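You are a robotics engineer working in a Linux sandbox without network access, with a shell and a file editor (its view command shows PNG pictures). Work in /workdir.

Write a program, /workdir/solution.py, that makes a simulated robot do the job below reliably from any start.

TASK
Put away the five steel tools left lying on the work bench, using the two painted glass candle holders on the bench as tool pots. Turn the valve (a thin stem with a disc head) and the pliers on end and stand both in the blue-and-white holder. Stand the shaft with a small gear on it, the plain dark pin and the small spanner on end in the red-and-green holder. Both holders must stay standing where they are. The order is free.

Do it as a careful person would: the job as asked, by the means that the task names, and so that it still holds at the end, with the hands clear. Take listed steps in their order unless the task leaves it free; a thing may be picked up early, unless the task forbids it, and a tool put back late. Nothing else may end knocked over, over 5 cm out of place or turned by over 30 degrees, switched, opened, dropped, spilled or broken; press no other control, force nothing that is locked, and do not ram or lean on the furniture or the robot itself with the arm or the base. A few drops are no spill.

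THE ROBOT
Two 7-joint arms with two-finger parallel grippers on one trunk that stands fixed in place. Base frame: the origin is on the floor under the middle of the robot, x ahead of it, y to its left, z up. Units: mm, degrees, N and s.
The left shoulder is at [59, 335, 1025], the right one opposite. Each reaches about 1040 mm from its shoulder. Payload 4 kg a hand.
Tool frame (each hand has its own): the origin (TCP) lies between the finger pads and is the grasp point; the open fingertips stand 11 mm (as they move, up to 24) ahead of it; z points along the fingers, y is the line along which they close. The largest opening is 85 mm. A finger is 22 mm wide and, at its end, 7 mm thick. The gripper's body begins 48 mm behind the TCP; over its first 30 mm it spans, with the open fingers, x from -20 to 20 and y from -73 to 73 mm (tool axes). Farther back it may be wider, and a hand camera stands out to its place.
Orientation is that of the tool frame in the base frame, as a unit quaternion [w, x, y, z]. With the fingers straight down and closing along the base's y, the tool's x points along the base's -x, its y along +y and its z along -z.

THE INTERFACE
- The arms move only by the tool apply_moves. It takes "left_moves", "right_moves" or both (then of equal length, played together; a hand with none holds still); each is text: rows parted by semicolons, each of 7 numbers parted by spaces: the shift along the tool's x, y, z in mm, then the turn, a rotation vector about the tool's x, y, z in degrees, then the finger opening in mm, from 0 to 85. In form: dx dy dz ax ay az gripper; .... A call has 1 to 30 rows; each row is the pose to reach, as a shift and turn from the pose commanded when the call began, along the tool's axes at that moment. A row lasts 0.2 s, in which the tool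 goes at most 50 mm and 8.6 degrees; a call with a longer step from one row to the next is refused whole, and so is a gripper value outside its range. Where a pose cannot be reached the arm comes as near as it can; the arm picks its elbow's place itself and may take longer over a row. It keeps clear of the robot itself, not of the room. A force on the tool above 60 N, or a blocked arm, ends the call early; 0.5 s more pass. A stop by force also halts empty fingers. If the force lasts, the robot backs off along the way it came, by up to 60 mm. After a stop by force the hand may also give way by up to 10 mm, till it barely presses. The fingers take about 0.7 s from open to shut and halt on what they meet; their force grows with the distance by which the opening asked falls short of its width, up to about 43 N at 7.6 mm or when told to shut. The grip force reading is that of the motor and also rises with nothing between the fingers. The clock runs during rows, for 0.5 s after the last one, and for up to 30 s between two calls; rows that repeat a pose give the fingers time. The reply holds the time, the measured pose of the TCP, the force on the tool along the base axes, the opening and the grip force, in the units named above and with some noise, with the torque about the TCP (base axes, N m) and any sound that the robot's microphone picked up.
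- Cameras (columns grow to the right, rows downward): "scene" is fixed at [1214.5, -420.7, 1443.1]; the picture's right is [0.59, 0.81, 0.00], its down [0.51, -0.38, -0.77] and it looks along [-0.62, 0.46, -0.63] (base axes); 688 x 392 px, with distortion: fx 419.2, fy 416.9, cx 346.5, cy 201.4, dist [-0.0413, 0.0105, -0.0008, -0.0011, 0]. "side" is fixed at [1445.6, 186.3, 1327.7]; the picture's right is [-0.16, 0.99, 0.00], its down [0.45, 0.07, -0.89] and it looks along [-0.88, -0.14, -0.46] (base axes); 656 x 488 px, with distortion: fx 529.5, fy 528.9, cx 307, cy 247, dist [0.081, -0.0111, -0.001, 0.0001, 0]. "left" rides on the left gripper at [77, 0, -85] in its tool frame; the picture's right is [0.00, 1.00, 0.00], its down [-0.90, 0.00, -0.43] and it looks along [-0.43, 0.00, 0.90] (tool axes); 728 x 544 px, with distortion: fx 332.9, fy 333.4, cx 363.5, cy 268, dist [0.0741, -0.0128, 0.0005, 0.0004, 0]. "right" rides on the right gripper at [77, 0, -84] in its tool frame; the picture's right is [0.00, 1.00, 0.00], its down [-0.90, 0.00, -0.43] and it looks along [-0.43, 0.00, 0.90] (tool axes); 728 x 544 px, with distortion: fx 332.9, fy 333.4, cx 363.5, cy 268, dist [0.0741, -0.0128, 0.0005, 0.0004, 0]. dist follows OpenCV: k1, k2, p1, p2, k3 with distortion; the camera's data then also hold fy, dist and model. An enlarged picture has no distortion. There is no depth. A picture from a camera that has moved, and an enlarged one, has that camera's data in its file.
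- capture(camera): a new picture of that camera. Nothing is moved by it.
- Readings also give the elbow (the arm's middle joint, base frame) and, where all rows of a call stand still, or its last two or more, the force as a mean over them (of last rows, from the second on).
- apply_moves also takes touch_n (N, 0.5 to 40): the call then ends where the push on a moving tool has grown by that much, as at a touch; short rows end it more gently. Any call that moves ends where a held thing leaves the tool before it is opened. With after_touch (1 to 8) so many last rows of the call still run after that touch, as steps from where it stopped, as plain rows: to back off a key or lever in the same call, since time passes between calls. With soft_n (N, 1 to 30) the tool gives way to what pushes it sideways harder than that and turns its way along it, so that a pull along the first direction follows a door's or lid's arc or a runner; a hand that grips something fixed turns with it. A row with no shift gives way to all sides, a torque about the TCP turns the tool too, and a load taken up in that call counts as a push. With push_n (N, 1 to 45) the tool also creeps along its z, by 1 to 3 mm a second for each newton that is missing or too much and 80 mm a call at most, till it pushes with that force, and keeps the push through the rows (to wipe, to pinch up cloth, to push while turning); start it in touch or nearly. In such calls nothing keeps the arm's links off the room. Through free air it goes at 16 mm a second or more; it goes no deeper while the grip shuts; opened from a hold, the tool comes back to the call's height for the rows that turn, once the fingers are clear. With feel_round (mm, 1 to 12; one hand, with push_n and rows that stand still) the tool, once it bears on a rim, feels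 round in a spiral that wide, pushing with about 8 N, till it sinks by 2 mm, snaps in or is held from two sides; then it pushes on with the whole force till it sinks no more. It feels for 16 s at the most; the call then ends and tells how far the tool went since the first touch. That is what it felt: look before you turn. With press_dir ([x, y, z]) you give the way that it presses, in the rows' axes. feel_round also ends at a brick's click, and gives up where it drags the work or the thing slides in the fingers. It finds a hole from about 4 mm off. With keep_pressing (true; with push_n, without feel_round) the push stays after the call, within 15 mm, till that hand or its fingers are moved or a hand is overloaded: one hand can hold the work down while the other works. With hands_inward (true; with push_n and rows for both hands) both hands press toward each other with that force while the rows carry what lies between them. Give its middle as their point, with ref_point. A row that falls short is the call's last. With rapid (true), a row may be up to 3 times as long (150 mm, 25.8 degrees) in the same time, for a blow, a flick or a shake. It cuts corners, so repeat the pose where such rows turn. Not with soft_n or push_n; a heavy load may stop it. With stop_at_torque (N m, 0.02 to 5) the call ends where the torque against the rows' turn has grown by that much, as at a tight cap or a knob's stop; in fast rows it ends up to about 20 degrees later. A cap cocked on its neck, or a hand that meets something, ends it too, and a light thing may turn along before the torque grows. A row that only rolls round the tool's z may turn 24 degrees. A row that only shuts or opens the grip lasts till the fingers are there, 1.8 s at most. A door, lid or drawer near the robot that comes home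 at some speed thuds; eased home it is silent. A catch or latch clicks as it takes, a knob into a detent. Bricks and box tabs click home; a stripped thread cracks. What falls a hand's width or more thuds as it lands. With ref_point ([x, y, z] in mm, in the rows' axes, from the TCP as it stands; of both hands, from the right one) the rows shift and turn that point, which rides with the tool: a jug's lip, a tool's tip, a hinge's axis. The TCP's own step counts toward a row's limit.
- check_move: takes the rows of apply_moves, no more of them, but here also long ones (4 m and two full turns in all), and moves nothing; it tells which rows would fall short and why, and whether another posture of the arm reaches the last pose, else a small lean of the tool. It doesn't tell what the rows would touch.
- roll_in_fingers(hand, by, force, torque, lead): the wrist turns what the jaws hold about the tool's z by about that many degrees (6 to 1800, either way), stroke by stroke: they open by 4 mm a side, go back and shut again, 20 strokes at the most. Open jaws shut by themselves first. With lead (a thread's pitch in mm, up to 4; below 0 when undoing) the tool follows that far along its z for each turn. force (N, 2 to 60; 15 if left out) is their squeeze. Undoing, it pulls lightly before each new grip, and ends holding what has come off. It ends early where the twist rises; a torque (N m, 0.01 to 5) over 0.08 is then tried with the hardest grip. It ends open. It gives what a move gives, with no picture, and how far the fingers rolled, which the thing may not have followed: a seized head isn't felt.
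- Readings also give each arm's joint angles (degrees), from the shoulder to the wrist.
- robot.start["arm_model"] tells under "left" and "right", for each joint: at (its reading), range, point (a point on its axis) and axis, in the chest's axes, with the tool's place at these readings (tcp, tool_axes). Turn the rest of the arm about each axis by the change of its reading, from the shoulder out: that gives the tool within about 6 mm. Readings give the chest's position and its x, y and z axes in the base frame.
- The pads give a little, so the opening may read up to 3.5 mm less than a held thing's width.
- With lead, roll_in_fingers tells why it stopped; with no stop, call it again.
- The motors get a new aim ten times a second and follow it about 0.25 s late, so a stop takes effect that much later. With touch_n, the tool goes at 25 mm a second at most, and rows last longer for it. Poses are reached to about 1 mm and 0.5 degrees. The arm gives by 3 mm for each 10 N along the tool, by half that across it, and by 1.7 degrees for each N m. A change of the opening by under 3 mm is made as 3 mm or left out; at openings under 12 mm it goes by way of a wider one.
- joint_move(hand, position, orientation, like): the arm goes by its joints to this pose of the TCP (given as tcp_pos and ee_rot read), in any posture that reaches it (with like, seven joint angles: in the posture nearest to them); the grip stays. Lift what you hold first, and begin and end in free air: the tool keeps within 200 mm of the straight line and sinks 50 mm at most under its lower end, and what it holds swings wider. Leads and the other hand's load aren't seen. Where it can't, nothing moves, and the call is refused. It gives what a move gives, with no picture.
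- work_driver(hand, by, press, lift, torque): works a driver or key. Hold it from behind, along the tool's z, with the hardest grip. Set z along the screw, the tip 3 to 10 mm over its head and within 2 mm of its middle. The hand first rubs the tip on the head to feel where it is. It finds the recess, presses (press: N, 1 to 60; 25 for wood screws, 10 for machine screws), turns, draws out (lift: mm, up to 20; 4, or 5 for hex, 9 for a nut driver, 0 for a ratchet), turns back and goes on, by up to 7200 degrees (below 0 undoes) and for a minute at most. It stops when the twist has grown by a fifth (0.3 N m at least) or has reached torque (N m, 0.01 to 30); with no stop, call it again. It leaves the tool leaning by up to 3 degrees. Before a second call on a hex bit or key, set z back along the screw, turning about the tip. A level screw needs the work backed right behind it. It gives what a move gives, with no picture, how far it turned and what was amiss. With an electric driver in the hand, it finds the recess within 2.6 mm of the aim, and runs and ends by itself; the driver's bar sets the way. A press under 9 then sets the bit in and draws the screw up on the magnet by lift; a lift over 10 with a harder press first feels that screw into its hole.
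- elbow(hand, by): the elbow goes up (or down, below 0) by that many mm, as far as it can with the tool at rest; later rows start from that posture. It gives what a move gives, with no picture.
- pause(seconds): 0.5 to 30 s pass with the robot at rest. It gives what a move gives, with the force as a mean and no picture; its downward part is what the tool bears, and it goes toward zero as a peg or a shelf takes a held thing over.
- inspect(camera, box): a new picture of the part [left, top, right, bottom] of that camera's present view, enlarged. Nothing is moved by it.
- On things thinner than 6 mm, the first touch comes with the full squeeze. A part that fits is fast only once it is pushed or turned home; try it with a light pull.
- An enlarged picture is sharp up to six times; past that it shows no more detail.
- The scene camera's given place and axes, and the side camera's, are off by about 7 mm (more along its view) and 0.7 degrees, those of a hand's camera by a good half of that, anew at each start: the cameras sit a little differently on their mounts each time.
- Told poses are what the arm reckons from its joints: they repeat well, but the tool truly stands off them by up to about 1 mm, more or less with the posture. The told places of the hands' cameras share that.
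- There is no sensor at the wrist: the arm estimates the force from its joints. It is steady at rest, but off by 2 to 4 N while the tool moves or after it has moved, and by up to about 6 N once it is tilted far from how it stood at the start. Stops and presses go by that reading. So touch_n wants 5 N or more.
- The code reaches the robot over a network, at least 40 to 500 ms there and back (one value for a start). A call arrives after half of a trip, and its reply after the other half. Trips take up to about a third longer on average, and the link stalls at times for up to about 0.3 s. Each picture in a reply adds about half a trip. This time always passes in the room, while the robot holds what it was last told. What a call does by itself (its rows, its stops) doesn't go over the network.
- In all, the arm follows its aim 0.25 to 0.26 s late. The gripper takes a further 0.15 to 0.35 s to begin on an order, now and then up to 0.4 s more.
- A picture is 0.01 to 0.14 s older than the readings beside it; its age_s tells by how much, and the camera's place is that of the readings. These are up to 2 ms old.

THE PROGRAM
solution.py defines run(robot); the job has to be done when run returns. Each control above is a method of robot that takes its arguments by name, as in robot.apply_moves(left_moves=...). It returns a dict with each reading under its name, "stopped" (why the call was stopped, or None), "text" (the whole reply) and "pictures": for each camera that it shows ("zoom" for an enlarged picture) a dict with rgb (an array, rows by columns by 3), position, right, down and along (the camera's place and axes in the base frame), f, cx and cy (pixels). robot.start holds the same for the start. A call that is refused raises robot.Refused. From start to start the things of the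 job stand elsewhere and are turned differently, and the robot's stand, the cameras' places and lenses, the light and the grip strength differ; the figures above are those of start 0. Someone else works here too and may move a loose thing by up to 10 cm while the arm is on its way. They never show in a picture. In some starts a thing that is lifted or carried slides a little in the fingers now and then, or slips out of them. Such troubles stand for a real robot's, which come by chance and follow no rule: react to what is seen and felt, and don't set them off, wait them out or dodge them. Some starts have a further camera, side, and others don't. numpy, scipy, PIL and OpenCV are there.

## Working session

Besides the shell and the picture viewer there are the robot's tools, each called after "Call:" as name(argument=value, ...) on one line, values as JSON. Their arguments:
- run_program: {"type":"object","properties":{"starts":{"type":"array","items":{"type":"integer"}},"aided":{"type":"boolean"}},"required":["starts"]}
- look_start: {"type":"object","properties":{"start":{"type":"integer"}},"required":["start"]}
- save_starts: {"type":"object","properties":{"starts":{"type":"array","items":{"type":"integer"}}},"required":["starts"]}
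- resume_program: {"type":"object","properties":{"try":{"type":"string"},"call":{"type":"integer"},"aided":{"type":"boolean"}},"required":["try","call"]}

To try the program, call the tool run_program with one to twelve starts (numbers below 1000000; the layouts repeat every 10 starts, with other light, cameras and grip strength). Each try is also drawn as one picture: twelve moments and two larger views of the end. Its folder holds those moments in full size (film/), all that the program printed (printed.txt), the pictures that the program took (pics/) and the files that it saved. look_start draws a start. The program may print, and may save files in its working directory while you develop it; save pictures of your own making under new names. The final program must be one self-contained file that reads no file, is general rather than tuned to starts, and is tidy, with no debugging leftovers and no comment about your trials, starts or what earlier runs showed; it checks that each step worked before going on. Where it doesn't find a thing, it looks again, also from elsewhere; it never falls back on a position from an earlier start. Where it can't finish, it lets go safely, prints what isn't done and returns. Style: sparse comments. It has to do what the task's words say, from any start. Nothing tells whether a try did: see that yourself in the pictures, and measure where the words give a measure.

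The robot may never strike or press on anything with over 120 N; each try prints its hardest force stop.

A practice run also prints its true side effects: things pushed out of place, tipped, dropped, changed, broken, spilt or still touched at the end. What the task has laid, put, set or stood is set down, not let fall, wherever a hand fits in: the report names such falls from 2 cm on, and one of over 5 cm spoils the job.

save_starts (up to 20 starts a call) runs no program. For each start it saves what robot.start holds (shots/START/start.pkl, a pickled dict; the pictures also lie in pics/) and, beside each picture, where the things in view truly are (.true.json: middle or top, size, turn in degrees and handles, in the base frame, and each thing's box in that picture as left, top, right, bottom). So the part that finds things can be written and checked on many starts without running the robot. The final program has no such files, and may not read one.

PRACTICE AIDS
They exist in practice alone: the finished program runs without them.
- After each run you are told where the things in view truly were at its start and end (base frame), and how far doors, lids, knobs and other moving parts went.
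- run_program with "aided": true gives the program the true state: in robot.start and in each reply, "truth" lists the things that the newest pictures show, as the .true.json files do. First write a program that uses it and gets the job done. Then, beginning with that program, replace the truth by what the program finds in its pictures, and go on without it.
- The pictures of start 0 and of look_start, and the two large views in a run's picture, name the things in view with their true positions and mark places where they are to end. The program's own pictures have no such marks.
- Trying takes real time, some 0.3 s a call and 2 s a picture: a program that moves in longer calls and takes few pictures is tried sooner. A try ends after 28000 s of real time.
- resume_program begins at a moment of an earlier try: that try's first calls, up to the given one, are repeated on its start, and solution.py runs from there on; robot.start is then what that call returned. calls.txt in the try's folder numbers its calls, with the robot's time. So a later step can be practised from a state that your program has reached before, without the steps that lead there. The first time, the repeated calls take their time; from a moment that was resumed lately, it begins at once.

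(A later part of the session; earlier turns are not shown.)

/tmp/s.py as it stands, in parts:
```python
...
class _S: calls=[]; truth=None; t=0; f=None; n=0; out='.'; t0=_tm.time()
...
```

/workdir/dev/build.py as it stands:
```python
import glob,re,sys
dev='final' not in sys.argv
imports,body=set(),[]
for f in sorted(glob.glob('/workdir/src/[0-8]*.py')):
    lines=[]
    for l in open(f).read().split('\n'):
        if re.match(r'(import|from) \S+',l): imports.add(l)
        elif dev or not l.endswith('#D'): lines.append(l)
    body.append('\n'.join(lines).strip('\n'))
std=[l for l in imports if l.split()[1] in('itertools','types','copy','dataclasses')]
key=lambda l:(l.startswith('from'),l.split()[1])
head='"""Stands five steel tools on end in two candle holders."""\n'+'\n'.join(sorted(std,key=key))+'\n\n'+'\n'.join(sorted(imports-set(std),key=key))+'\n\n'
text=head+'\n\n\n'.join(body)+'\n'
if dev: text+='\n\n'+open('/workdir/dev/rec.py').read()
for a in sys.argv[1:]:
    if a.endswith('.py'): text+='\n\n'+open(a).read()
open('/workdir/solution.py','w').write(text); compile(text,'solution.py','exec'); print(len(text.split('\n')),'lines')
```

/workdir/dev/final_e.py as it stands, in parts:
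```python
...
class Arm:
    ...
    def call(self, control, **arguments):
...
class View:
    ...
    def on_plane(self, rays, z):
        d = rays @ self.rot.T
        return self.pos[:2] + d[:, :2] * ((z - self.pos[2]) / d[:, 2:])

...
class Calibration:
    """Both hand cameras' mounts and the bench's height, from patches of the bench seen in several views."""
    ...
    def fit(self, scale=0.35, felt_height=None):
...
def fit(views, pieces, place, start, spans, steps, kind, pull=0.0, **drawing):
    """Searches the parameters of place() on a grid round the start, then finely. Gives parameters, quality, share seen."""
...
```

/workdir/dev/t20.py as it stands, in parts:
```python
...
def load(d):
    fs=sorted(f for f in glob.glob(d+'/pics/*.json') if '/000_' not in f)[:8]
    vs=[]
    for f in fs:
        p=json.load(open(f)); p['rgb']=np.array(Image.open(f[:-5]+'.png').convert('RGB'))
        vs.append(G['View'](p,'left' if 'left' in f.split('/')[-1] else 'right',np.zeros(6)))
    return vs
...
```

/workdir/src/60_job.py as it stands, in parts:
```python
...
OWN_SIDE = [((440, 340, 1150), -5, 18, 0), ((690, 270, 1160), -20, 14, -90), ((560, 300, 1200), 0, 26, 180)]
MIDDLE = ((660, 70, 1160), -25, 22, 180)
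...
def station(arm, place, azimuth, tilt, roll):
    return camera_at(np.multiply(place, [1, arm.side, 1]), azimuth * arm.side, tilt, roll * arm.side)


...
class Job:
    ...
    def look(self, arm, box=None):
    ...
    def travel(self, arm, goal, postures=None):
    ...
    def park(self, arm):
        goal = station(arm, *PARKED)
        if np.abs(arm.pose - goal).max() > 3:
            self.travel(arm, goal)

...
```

```bash
cd /workdir; python3 - <<'E'
import pickle,numpy as np
np.set_printoptions(suppress=True,precision=2,linewidth=200)
for d in ('052_start342','053_start342','052_start343'):
    st,calls=pickle.load(open(f'/workdir/runs/{d}/calls.pkl','rb')); print(d)
    if d.endswith('343'): print(calls[1][2].keys(),calls[1][2]['text'][:600], {k:v for k,v in calls[1][2]['pictures']['left'].items() if k!='rgb'})
    for i in range(1,18):
        n,k,r=calls[i]
        if n=='capture':
            h=k['camera']; p=calls[i-1][2]; pic=r['pictures'][h]
            from scipy.spatial.transform import Rotation as Rot
            def P(r):
                T=np.eye(4); T[:3,:3]=Rot.from_quat(np.roll(r[h+'_ee_rot'],-1)).as_matrix(); T[:3,3]=r[h+'_tcp_pos']; return T
            def C(pic):
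                T=np.eye(4); T[:3,:3]=Rot.from_matrix(np.column_stack([pic[k] for k in('right','down','along')])).as_matrix(); T[:3,3]=pic['position']; return T
            cam=np.linalg.inv(P(st))@C(st['pictures'][h]); D=np.linalg.inv(P(p)@cam)@C(pic)
            print(' ',i,h,'age',pic.get('age_s'),'vs goal',np.subtract(p[h+'_tcp_pos'],calls[i-1][1]['position']),'cam moved',D[:3,3],Rot.from_matrix(D[:3,:3]).as_rotvec(degrees=True))
E
```

```text
052_start342
  1 left age 0.135 vs goal [ 0.28 -0.13  0.15] cam moved [0.3  0.17 0.35] [ 0.01  0.05 -0.05]
  3 left age 0.112 vs goal [ 0.14 -0.12  0.08] cam moved [ 0.29 -0.38  0.35] [ 0.06 -0.02 -0.03]
  5 left age 0.107 vs goal [0.05 0.   0.25] cam moved [ 0.38 -0.17  0.16] [ 0.02  0.12 -0.07]
  7 right age 0.124 vs goal [-0.22  0.13  0.25] cam moved [-0.17 -0.48 -0.22] [-0.12 -0.05  0.06]
  9 right age 0.138 vs goal [ 0.14  0.72 -0.42] cam moved [ 0.01 -0.25 -0.48] [-0.03  0.08 -0.04]
  11 right age 0.12 vs goal [ 0.35 -0.2  -0.05] cam moved [-0.06 -0.87 -0.28] [0.04 0.04 0.13]
  13 left age 0.119 vs goal [-0.45 -0.62 -0.94] cam moved [-0.39 -0.54 -0.65] [ 0.13  0.06 -0.  ]
  16 right age 0.108 vs goal [-0.15  0.22 -0.04] cam moved [-0.03 -1.04 -0.43] [0.1  0.12 0.04]
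053_start342
  1 left age 0.108 vs goal [ 0.48 -0.03  0.25] cam moved [0.41 0.1  0.41] [-0.08 -0.02 -0.01]
  3 left age 0.122 vs goal [-0.16  0.08  0.18] cam moved [ 0.39 -0.1   0.22] [ 0.03 -0.11 -0.02]
  5 left age 0.117 vs goal [-0.15  0.4   0.15] cam moved [ 0.29 -0.18  0.26] [ 0.13  0.13 -0.02]
  7 right age 0.114 vs goal [-0.62 -0.27  0.55] cam moved [-0.5  -0.27 -0.14] [-0.06  0.09 -0.  ]
  9 right age 0.118 vs goal [ 0.14  0.42 -0.62] cam moved [ 0.5  -0.12 -0.51] [0.02 0.04 0.03]
  11 right age 0.113 vs goal [-0.25 -0.2   0.15] cam moved [-0.16 -0.86 -0.34] [0.01 0.05 0.01]
  13 left age 0.126 vs goal [-0.15 -0.32 -0.14] cam moved [ 0.1  -0.44  0.37] [ 0.06  0.15 -0.08]
  16 right age 0.111 vs goal [-0.35 -0.48 -0.14] cam moved [-0.15 -1.13 -0.61] [0.01 0.15 0.1 ]
052_start343
dict_keys(['stopped', 'text', 'taken', 'truth', 'pictures']) taken {'position': array([ 440.5,  340.4, 1150. ]), 'right': array([ 0.09,  1.  , -0.  ]), 'down': array([ 0.72, -0.06,  0.69]), 'along': array([ 0.69, -0.06, -0.72]), 'f': 332.9, 'cx': 363.5, 'cy': 268.0, 'fy': 333.4, 'dist': array([ 0.07, -0.01,  0.  ,  0.  ,  0.  ]), 'model': 'radial', 'age_s': 0.102}
  1 left age 0.102 vs goal [0.28 0.47 0.05] cam moved [-0.16  0.01  0.24] [-0.03 -0.   -0.05]
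  3 left age 0.114 vs goal [ 0.34  0.38 -0.32] cam moved [-0.05 -0.01  0.07] [-0.05 -0.02 -0.15]
  5 left age 0.124 vs goal [ 0.25 -0.2   0.65] cam moved [-0.21 -0.59 -0.22] [0.02 0.06 0.03]
  7 right age 0.098 vs goal [-0.42 -0.47 -0.25] cam moved [ 0.39 -0.04  0.29] [-0.04  0.02 -0.  ]
  9 right age 0.117 vs goal [ 0.24  0.02 -0.12] cam moved [-0.61 -0.46 -0.19] [ 0.    0.1  -0.02]
  11 right age 0.11 vs goal [0.25 0.5  0.25] cam moved [-1.39 -0.57  0.18] [-0.02  0.08  0.01]
  13 left age 0.113 vs goal [ 0.25 -0.12 -0.24] cam moved [-0.51 -0.3  -0.01] [ 0.11 -0.02 -0.  ]
  16 right age 0.105 vs goal [-0.05  0.52  0.06] cam moved [-0.73 -0.68  0.19] [ 0.04 -0.02  0.02]
```

```bash
cd /workdir; cat > dev/x3.py <<'E'
def run(robot):
    job=Job(robot); A,B=[],[]
    def go(arm,spots):
        for spot in spots:
            job.travel(arm,station(arm,*spot)); A.append(job.look(arm))
            arm.call(robot.pause,seconds=1.0); B.append(job.look(arm))
    for arm in job.arms: go(arm,OWN_SIDE)
    for arm in job.arms: go(arm,[MIDDLE]); job.park(arm)
    print('moved',[round(float(np.linalg.norm(a.told_pos-b.told_pos)),1) for a,b in zip(A,B)])
    for V in (A,B):
        c=Calibration(V)
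        g=np.concatenate([(va.on_plane(ra,c.x[12])-vb.on_plane(rb,c.x[12]))[:,:2] for va,ra,vb,rb in c.pairs]); n=np.linalg.norm(g,axis=1)
        print('z %.1f'%c.x[12],len(n),'res %.2f'%np.median(n))
E
python3 dev/build.py dev/x3.py
```

```text
1595 lines
```

Call:
run_program(starts=[342,344,306,347], aided=true)

```text
start 342: the program ran to its end; ended at 50 s after 34 calls; force stops 0; side effects: none; picture: runs/054_start342/film.png
truly, at the start (base frame, mm): engine valve middle [722.0, 104.0, 810.0], turned 32.0 degrees; candle holder top [633.0, -45.0, 806.0], turned -123.0 degrees; pinion shaft middle [614.0, 250.0, 812.0], turned -90.0 degrees; candle holder top [733.0, -266.0, 806.0], turned -125.0 degrees; steel drift pin middle [683.0, -350.0, 805.0], turned -90.0 degrees; old spanner middle [621.0, -250.0, 802.0], turned -90.0 degrees; pair of pliers middle [652.0, 373.0, 804.0], turned -90.0 degrees; painted candle holder middle [633.0, -45.0, 837.0], turned -60.0 degrees; pliers handle middle [638.0, 365.0, 805.0], turned to -0.0 degrees (shut 0.0, open 28.0); painted candle holder middle [733.0, -266.0, 837.0], turned -55.0 degrees; care card middle [835.0, 128.0, 801.0], turned -90.0 degrees; brown fob key ring middle [850.0, 32.0, 803.0], turned to -0.1 degrees (shut -120.0, open 120.0); brown fob rivet middle [850.0, 5.0, 810.0], slid to 0.0 (shut 0.0, open 3.0); leather key fob middle [850.0, -10.0, 803.0], turned -90.0 degrees
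truly, at the end (base frame, mm): engine valve middle [722.0, 104.0, 810.0], turned 32.0 degrees; candle holder top [633.0, -45.0, 806.0], turned -123.0 degrees; pinion shaft middle [614.0, 250.0, 812.0], turned -90.0 degrees; candle holder top [733.0, -266.0, 806.0], turned -125.0 degrees; steel drift pin middle [683.0, -350.0, 805.0], turned -90.0 degrees; old spanner middle [621.0, -250.0, 802.0], turned -90.0 degrees; pair of pliers middle [652.0, 373.0, 804.0], turned -90.0 degrees; pliers handle middle [638.0, 365.0, 805.0], turned to -0.0 degrees (shut 0.0, open 28.0); painted candle holder middle [733.0, -266.0, 837.0], turned -55.0 degrees
truly, parts that move: pliers handle turns from 0 (shut) to 28 (open) degrees: -0 at the start, -0 to -0 on the way, -0 at the end; brown fob key ring turns from -120 (shut) to 120 (open) degrees: -0.1 at the start, -0.1 to -0.1 on the way, -0.1 at the end; brown fob rivet slides from 0 (shut) to 3 (open) mm: 0 at the start, 0 to 0 on the way, 0 at the end; press lever turns from 0 (shut) to 63 (open) degrees: -0 at the start, -0 to -0 on the way, -0 at the end; burnishing wheel turns from 0 (shut) to 360 (open) degrees: -0 at the start, -0 to -0 on the way, -0 at the end; burnisher switch turns from 0 (shut) to 60 (open) degrees: 0 at the start, 0 to 0 on the way, 0 at the end; press ram slides from 0 (shut) to 30 (open) mm: 0 at the start, 0 to 0 on the way, 0 at the end; teal fob key ring turns from -120 (shut) to 120 (open) degrees: -0.1 at the start, -0.1 to -0.1 on the way, -0.1 at the end
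moved [0.3, 0.2, 0.1, 0.2, 0.5, 0.2, 1.1, 0.1]
z 801.5 604 res 1.01
z 798.4 582 res 0.85

start 344: the program ran to its end; ended at 58 s after 34 calls; force stops 0; side effects: none; picture: runs/054_start344/film.png
truly, at the start (base frame, mm): engine valve middle [772.0, 104.0, 810.0], turned 32.0 degrees; candle holder top [634.0, -25.0, 806.0], turned 169.0 degrees; pinion shaft middle [664.0, 250.0, 812.0], turned -90.0 degrees; candle holder top [797.0, -91.0, 806.0], turned -87.0 degrees; steel drift pin middle [733.0, -350.0, 805.0], turned -90.0 degrees; old spanner middle [671.0, -250.0, 802.0], turned -90.0 degrees; pair of pliers middle [702.0, 373.0, 804.0], turned -90.0 degrees; painted candle holder middle [634.0, -25.0, 837.0], turned -129.0 degrees; pliers handle middle [688.0, 365.0, 805.0], turned to -0.0 degrees (shut 0.0, open 28.0); painted candle holder middle [797.0, -91.0, 837.0], turned -17.0 degrees
truly, at the end (base frame, mm): engine valve middle [772.0, 104.0, 810.0], turned 32.0 degrees; candle holder top [634.0, -25.0, 806.0], turned 169.0 degrees; pinion shaft middle [664.0, 250.0, 812.0], turned -90.0 degrees; candle holder top [797.0, -91.0, 806.0], turned -87.0 degrees; steel drift pin middle [733.0, -350.0, 805.0], turned -90.0 degrees; old spanner middle [671.0, -250.0, 802.0], turned -90.0 degrees; pair of pliers middle [702.0, 373.0, 804.0], turned -90.0 degrees; pliers handle middle [688.0, 365.0, 805.0], turned to -0.0 degrees (shut 0.0, open 28.0)
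truly, parts that move: pliers handle turns from 0 (shut) to 28 (open) degrees: -0 at the start, -0 to -0 on the way, -0 at the end; tag drawer slides from 0 (shut) to 320 (open) mm: 0 at the start, 0 to 0 on the way, 0 at the end; brown fob key ring turns from -120 (shut) to 120 (open) degrees: -0.1 at the start, -0.1 to -0.1 on the way, -0.1 at the end; press lever turns from 0 (shut) to 63 (open) degrees: -0 at the start, -0 to -0 on the way, -0 at the end; burnishing wheel turns from 0 (shut) to 360 (open) degrees: -0 at the start, -0 to -0 on the way, -0 at the end; burnisher switch turns from 0 (shut) to 60 (open) degrees: 0 at the start, 0 to 0 on the way, 0 at the end; teal fob key ring turns from -120 (shut) to 120 (open) degrees: -0.1 at the start, -0.1 to -0.1 on the way, -0.1 at the end; teal fob rivet slides from 0 (shut) to 3 (open) mm: 0 at the start, 0 to 0 on the way, 0 at the end
moved [0.1, 0.2, 0.1, 0.2, 0.3, 0.1, 0.1, 0.2]
z 802.7 497 res 1.06
z 802.8 513 res 1.12

start 306: the program ran to its end; ended at 51 s after 34 calls; force stops 0; side effects: none; picture: runs/054_start306/film.png
truly, at the start (base frame, mm): engine valve middle [772.0, 104.0, 810.0], turned 32.0 degrees; candle holder top [676.0, 6.0, 806.0], turned -136.0 degrees; pinion shaft middle [664.0, 250.0, 812.0], turned -90.0 degrees; candle holder top [770.0, -137.0, 806.0], turned 39.0 degrees; steel drift pin middle [733.0, -350.0, 805.0], turned -90.0 degrees; old spanner middle [671.0, -250.0, 802.0], turned -90.0 degrees; pair of pliers middle [702.0, 374.0, 804.0], turned -90.0 degrees; painted candle holder middle [676.0, 6.0, 837.0], turned -74.0 degrees; pliers handle middle [688.0, 365.0, 805.0], turned to -0.0 degrees (shut 0.0, open 28.0); care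 card middle [885.0, 128.0, 801.0], turned -90.0 degrees
truly, at the end (base frame, mm): engine valve middle [772.0, 104.0, 810.0], turned 32.0 degrees; candle holder top [676.0, 6.0, 806.0], turned -136.0 degrees; pinion shaft middle [664.0, 250.0, 812.0], turned -90.0 degrees; candle holder top [770.0, -137.0, 806.0], turned 39.0 degrees; steel drift pin middle [733.0, -350.0, 805.0], turned -90.0 degrees; old spanner middle [671.0, -250.0, 802.0], turned -90.0 degrees; pair of pliers middle [702.0, 374.0, 804.0], turned -90.0 degrees; pliers handle middle [688.0, 365.0, 805.0], turned to -0.0 degrees (shut 0.0, open 28.0)
truly, parts that move: pliers handle turns from 0 (shut) to 28 (open) degrees: -0 at the start, -0 to -0 on the way, -0 at the end; tag drawer slides from 0 (shut) to 320 (open) mm: 0 at the start, 0 to 0 on the way, 0 at the end; brown fob key ring turns from -120 (shut) to 120 (open) degrees: -0.1 at the start, -0.1 to -0.1 on the way, -0.1 at the end; press lever turns from 0 (shut) to 63 (open) degrees: -0 at the start, -0 to -0 on the way, -0 at the end; burnishing wheel turns from 0 (shut) to 360 (open) degrees: -0 at the start, -0 to -0 on the way, -0 at the end; burnisher switch turns from 0 (shut) to 60 (open) degrees: 0 at the start, 0 to 0 on the way, 0 at the end; brown fob rivet slides from 0 (shut) to 3 (open) mm: 0 at the start, 0 to 0 on the way, 0 at the end; teal fob key ring turns from -120 (shut) to 120 (open) degrees: -0.1 at the start, -0.1 to -0.1 on the way, -0.1 at the end
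moved [0.5, 0.4, 0.1, 0.3, 0.1, 0.1, 0.3, 0.3]
z 801.0 515 res 0.65
z 802.5 512 res 0.75

start 347: the program ran to its end; ended at 72 s after 34 calls; force stops 0; side effects: none; picture: runs/054_start347/film.png
truly, at the start (base frame, mm): engine valve middle [722.0, 54.0, 810.0], turned 32.0 degrees; candle holder top [721.0, -152.0, 806.0], turned -88.0 degrees; pinion shaft middle [614.0, 200.0, 812.0], turned -90.0 degrees; candle holder top [750.0, -298.0, 806.0], turned 32.0 degrees; steel drift pin middle [683.0, -400.0, 805.0], turned -90.0 degrees; old spanner middle [621.0, -300.0, 802.0], turned -90.0 degrees; pair of pliers middle [652.0, 324.0, 804.0], turned -90.0 degrees; pliers handle middle [638.0, 315.0, 805.0], turned to -0.0 degrees (shut 0.0, open 28.0)
truly, at the end (base frame, mm): engine valve middle [722.0, 54.0, 810.0], turned 32.0 degrees; candle holder top [721.0, -152.0, 806.0], turned -88.0 degrees; pinion shaft middle [614.0, 200.0, 812.0], turned -90.0 degrees; candle holder top [750.0, -298.0, 806.0], turned 32.0 degrees; steel drift pin middle [683.0, -400.0, 805.0], turned -90.0 degrees; old spanner middle [621.0, -300.0, 802.0], turned -90.0 degrees; pair of pliers middle [652.0, 324.0, 804.0], turned -90.0 degrees; pliers handle middle [638.0, 315.0, 805.0], turned to -0.0 degrees (shut 0.0, open 28.0); painted candle holder middle [750.0, -298.0, 837.0], turned 102.0 degrees; painted candle holder middle [721.0, -152.0, 837.0], turned -26.0 degrees
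truly, parts that move: pliers handle turns from 0 (shut) to 28 (open) degrees: -0 at the start, -0 to -0 on the way, -0 at the end; tag drawer slides from 0 (shut) to 320 (open) mm: 0 at the start, 0 to 0 on the way, 0 at the end; press lever turns from 0 (shut) to 63 (open) degrees: -0 at the start, -0 to -0 on the way, -0 at the end; burnishing wheel turns from 0 (shut) to 360 (open) degrees: -0 at the start, -0 to -0 on the way, -0 at the end; press ram slides from 0 (shut) to 30 (open) mm: 0 at the start, 0 to 0 on the way, 0 at the end; brown fob key ring turns from -120 (shut) to 120 (open) degrees: -0.1 at the start, -0.1 to -0.1 on the way, -0.1 at the end; brown fob rivet slides from 0 (shut) to 3 (open) mm: 0 at the start, 0 to 0 on the way, 0 at the end; teal fob key ring turns from -120 (shut) to 120 (open) degrees: -0.1 at the start, -0.1 to -0.1 on the way, -0.1 at the end
moved [0.3, 0.3, 0.1, 0.1, 0.1, 0.2, 0.3, 0.1]
z 800.2 656 res 0.83
z 800.2 662 res 0.86
```

```bash
cd /workdir; cat > dev/x4.py <<'E'
_init=Calibration.__init__
def _bad(self,views):
    _init(self,views)
    y=[t for t in _S.truth if t['name']=='candle holder'] 
    self.fit(felt_height=800+ERR[0])
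ERR=[0]
Calibration.__init__=_bad
_run3=run
def run(robot):
    y=round([t for t in robot.start['truth'] if t['name']=='old spanner'][0]['centre'][0])
    ERR[0]={621:-9,671:10,721:-16}[y]; print('injected',ERR[0]); _run3(robot)
E
python3 dev/build.py dev/x4.py
```

```text
1593 lines
```

Call:
run_program(starts=[342,344,321], aided=true)

```text
start 342: the program ran to its end; ended at 488 s after 274 calls; force stops 0; side effects: none; picture: runs/055_start342/film.png
truly, at the start (base frame, mm): engine valve middle [722.0, 104.0, 810.0], turned 32.0 degrees; candle holder top [633.0, -45.0, 806.0], turned -123.0 degrees; pinion shaft middle [614.0, 250.0, 812.0], turned -90.0 degrees; candle holder top [733.0, -266.0, 806.0], turned -125.0 degrees; steel drift pin middle [683.0, -350.0, 805.0], turned -90.0 degrees; old spanner middle [621.0, -250.0, 802.0], turned -90.0 degrees; pair of pliers middle [652.0, 373.0, 804.0], turned -90.0 degrees; painted candle holder middle [633.0, -45.0, 837.0], turned -60.0 degrees; pliers handle middle [638.0, 365.0, 805.0], turned to -0.0 degrees (shut 0.0, open 28.0); painted candle holder middle [733.0, -266.0, 837.0], turned -55.0 degrees; care card middle [835.0, 128.0, 801.0], turned -90.0 degrees; brown fob key ring middle [850.0, 32.0, 803.0], turned to -0.1 degrees (shut -120.0, open 120.0); brown fob rivet middle [850.0, 5.0, 810.0], slid to 0.0 (shut 0.0, open 3.0); leather key fob middle [850.0, -10.0, 803.0], turned -90.0 degrees
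truly, at the end (base frame, mm): engine valve middle [625.0, -45.0, 860.0], turned -173.0 degrees; candle holder top [633.0, -45.0, 806.0], turned -122.0 degrees; pinion shaft middle [713.0, -269.0, 862.0], turned 96.0 degrees; candle holder top [733.0, -266.0, 806.0], turned -125.0 degrees; steel drift pin middle [741.0, -248.0, 853.0], turned 141.0 degrees; old spanner middle [756.0, -282.0, 855.0], turned 53.0 degrees; pair of pliers middle [659.0, -50.0, 884.0], turned -109.0 degrees; painted candle holder middle [733.0, -266.0, 837.0], turned -55.0 degrees; pliers handle middle [658.0, -59.0, 898.0], turned to 1.8 degrees (shut 0.0, open 28.0)
truly, parts that move: pliers handle turns from 0 (shut) to 28 (open) degrees: -0 at the start, -0 to 6.4 on the way, 1.8 at the end; brown fob key ring turns from -120 (shut) to 120 (open) degrees: -0.1 at the start, -0.1 to -0.1 on the way, -0.1 at the end; brown fob rivet slides from 0 (shut) to 3 (open) mm: 0 at the start, 0 to 0 on the way, 0 at the end; press lever turns from 0 (shut) to 63 (open) degrees: -0 at the start, -0 to -0 on the way, -0 at the end; burnishing wheel turns from 0 (shut) to 360 (open) degrees: -0 at the start, -0 to -0 on the way, -0 at the end; burnisher switch turns from 0 (shut) to 60 (open) degrees: 0 at the start, 0 to 0 on the way, 0 at the end; press ram slides from 0 (shut) to 30 (open) mm: 0 at the start, 0 to 0 on the way, 0 at the end; teal fob key ring turns from -120 (shut) to 120 (open) degrees: -0.1 at the start, -0.1 to -0.1 on the way, -0.1 at the end
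injected -9
Setback: the bench is not at the height that it seemed to be.
Setback: the spanner is not where it was.
Setback: the pair of pliers slipped.

start 344: the program ran to its end; ended at 495 s after 247 calls; force stops 0; side effects: none; picture: runs/055_start344/film.png
truly, at the start (base frame, mm): engine valve middle [772.0, 104.0, 810.0], turned 32.0 degrees; candle holder top [634.0, -25.0, 806.0], turned 169.0 degrees; pinion shaft middle [664.0, 250.0, 812.0], turned -90.0 degrees; candle holder top [797.0, -91.0, 806.0], turned -87.0 degrees; steel drift pin middle [733.0, -350.0, 805.0], turned -90.0 degrees; old spanner middle [671.0, -250.0, 802.0], turned -90.0 degrees; pair of pliers middle [702.0, 373.0, 804.0], turned -90.0 degrees; painted candle holder middle [634.0, -25.0, 837.0], turned -129.0 degrees; pliers handle middle [688.0, 365.0, 805.0], turned to -0.0 degrees (shut 0.0, open 28.0); painted candle holder middle [797.0, -91.0, 837.0], turned -17.0 degrees
truly, at the end (base frame, mm): engine valve middle [626.0, -26.0, 860.0], turned -173.0 degrees; candle holder top [634.0, -25.0, 806.0], turned 169.0 degrees; pinion shaft middle [777.0, -94.0, 862.0], turned 95.0 degrees; candle holder top [797.0, -91.0, 806.0], turned -87.0 degrees; steel drift pin middle [804.0, -73.0, 853.0], turned 139.0 degrees; old spanner middle [820.0, -108.0, 855.0], turned 55.0 degrees; pair of pliers middle [658.0, -36.0, 884.0], turned 75.0 degrees
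truly, parts that move: pliers handle turns from 0 (shut) to 28 (open) degrees: -0 at the start, -0 to 0.1 on the way, 0 at the end; tag drawer slides from 0 (shut) to 320 (open) mm: 0 at the start, 0 to 0 on the way, 0 at the end; brown fob key ring turns from -120 (shut) to 120 (open) degrees: -0.1 at the start, -0.1 to -0.1 on the way, -0.1 at the end; press lever turns from 0 (shut) to 63 (open) degrees: -0 at the start, -0 to -0 on the way, -0 at the end; burnishing wheel turns from 0 (shut) to 360 (open) degrees: -0 at the start, -0 to -0 on the way, -0 at the end; burnisher switch turns from 0 (shut) to 60 (open) degrees: 0 at the start, 0 to 0 on the way, 0 at the end; teal fob key ring turns from -120 (shut) to 120 (open) degrees: -0.1 at the start, -0.1 to -0.1 on the way, -0.1 at the end; teal fob rivet slides from 0 (shut) to 3 (open) mm: 0 at the start, 0 to 0 on the way, 0 at the end
injected 10
Setback: the bench is not at the height that it seemed to be.

start 321: the program ran to its end; ended at 660 s after 301 calls; force stops 0; side effects: none; picture: runs/055_start321/film.png
truly, at the start (base frame, mm): engine valve middle [822.0, 103.0, 810.0], turned 32.0 degrees; candle holder top [773.0, -92.0, 806.0], turned -179.0 degrees; pinion shaft middle [714.0, 250.0, 812.0], turned -90.0 degrees; candle holder top [846.0, -234.0, 806.0], turned -128.0 degrees; steel drift pin middle [783.0, -350.0, 805.0], turned -90.0 degrees; old spanner middle [721.0, -250.0, 802.0], turned -90.0 degrees; pair of pliers middle [752.0, 373.0, 804.0], turned -90.0 degrees; painted candle holder middle [773.0, -92.0, 837.0], turned -117.0 degrees; painted candle holder middle [846.0, -234.0, 837.0], turned -58.0 degrees
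truly, at the end (base frame, mm): engine valve middle [766.0, -91.0, 860.0], turned -172.0 degrees; candle holder top [773.0, -92.0, 806.0], turned -179.0 degrees; pinion shaft middle [826.0, -235.0, 862.0], turned 65.0 degrees; candle holder top [846.0, -234.0, 806.0], turned -128.0 degrees; steel drift pin middle [863.0, -247.0, 853.0], turned 57.0 degrees; old spanner middle [834.0, -260.0, 855.0], turned 155.0 degrees; pair of pliers middle [797.0, -101.0, 884.0], turned 75.0 degrees
truly, parts that move: pliers handle turns from 0 (shut) to 28 (open) degrees: -0 at the start, -0 to 0.2 on the way, 0.2 at the end; tag drawer slides from 0 (shut) to 320 (open) mm: 0 at the start, 0 to 0 on the way, 0 at the end; press lever turns from 0 (shut) to 63 (open) degrees: -0 at the start, -0 to -0 on the way, -0 at the end; burnisher switch turns from 0 (shut) to 60 (open) degrees: 0 at the start, 0 to 0 on the way, 0 at the end; burnishing wheel turns from 0 (shut) to 360 (open) degrees: -0 at the start, -0 to -0 on the way, -0 at the end; strap drawer slides from 0 (shut) to 320 (open) mm: 0 at the start, 0 to 0 on the way, 0 at the end; tool drawer slides from 0 (shut) to 320 (open) mm: 0 at the start, 0 to 0 on the way, 0 at the end; teal fob key ring turns from -120 (shut) to 120 (open) degrees: -0.1 at the start, -0.1 to -0.1 on the way, -0.1 at the end
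injected -16
Setback: the fingers came down on something.
Setback: the spanner is not where it was.
Setback: the fingers came down on something.
Setback: the fingers came down on something.
Setback: the fingers came down on something.
Setback: the fingers came down on something.
Setback: the fingers came down on something.
Setback: the bench is not at the height that it seemed to be.
```

```bash
cd /workdir; python3 dev/build.py final; cp solution.py dev/final_f.py; grep -nE "#D|[^.]log\(|stash\(|[^_]draw\(|keep\(|open\(|truth" solution.py
```

```text
1482 lines
```

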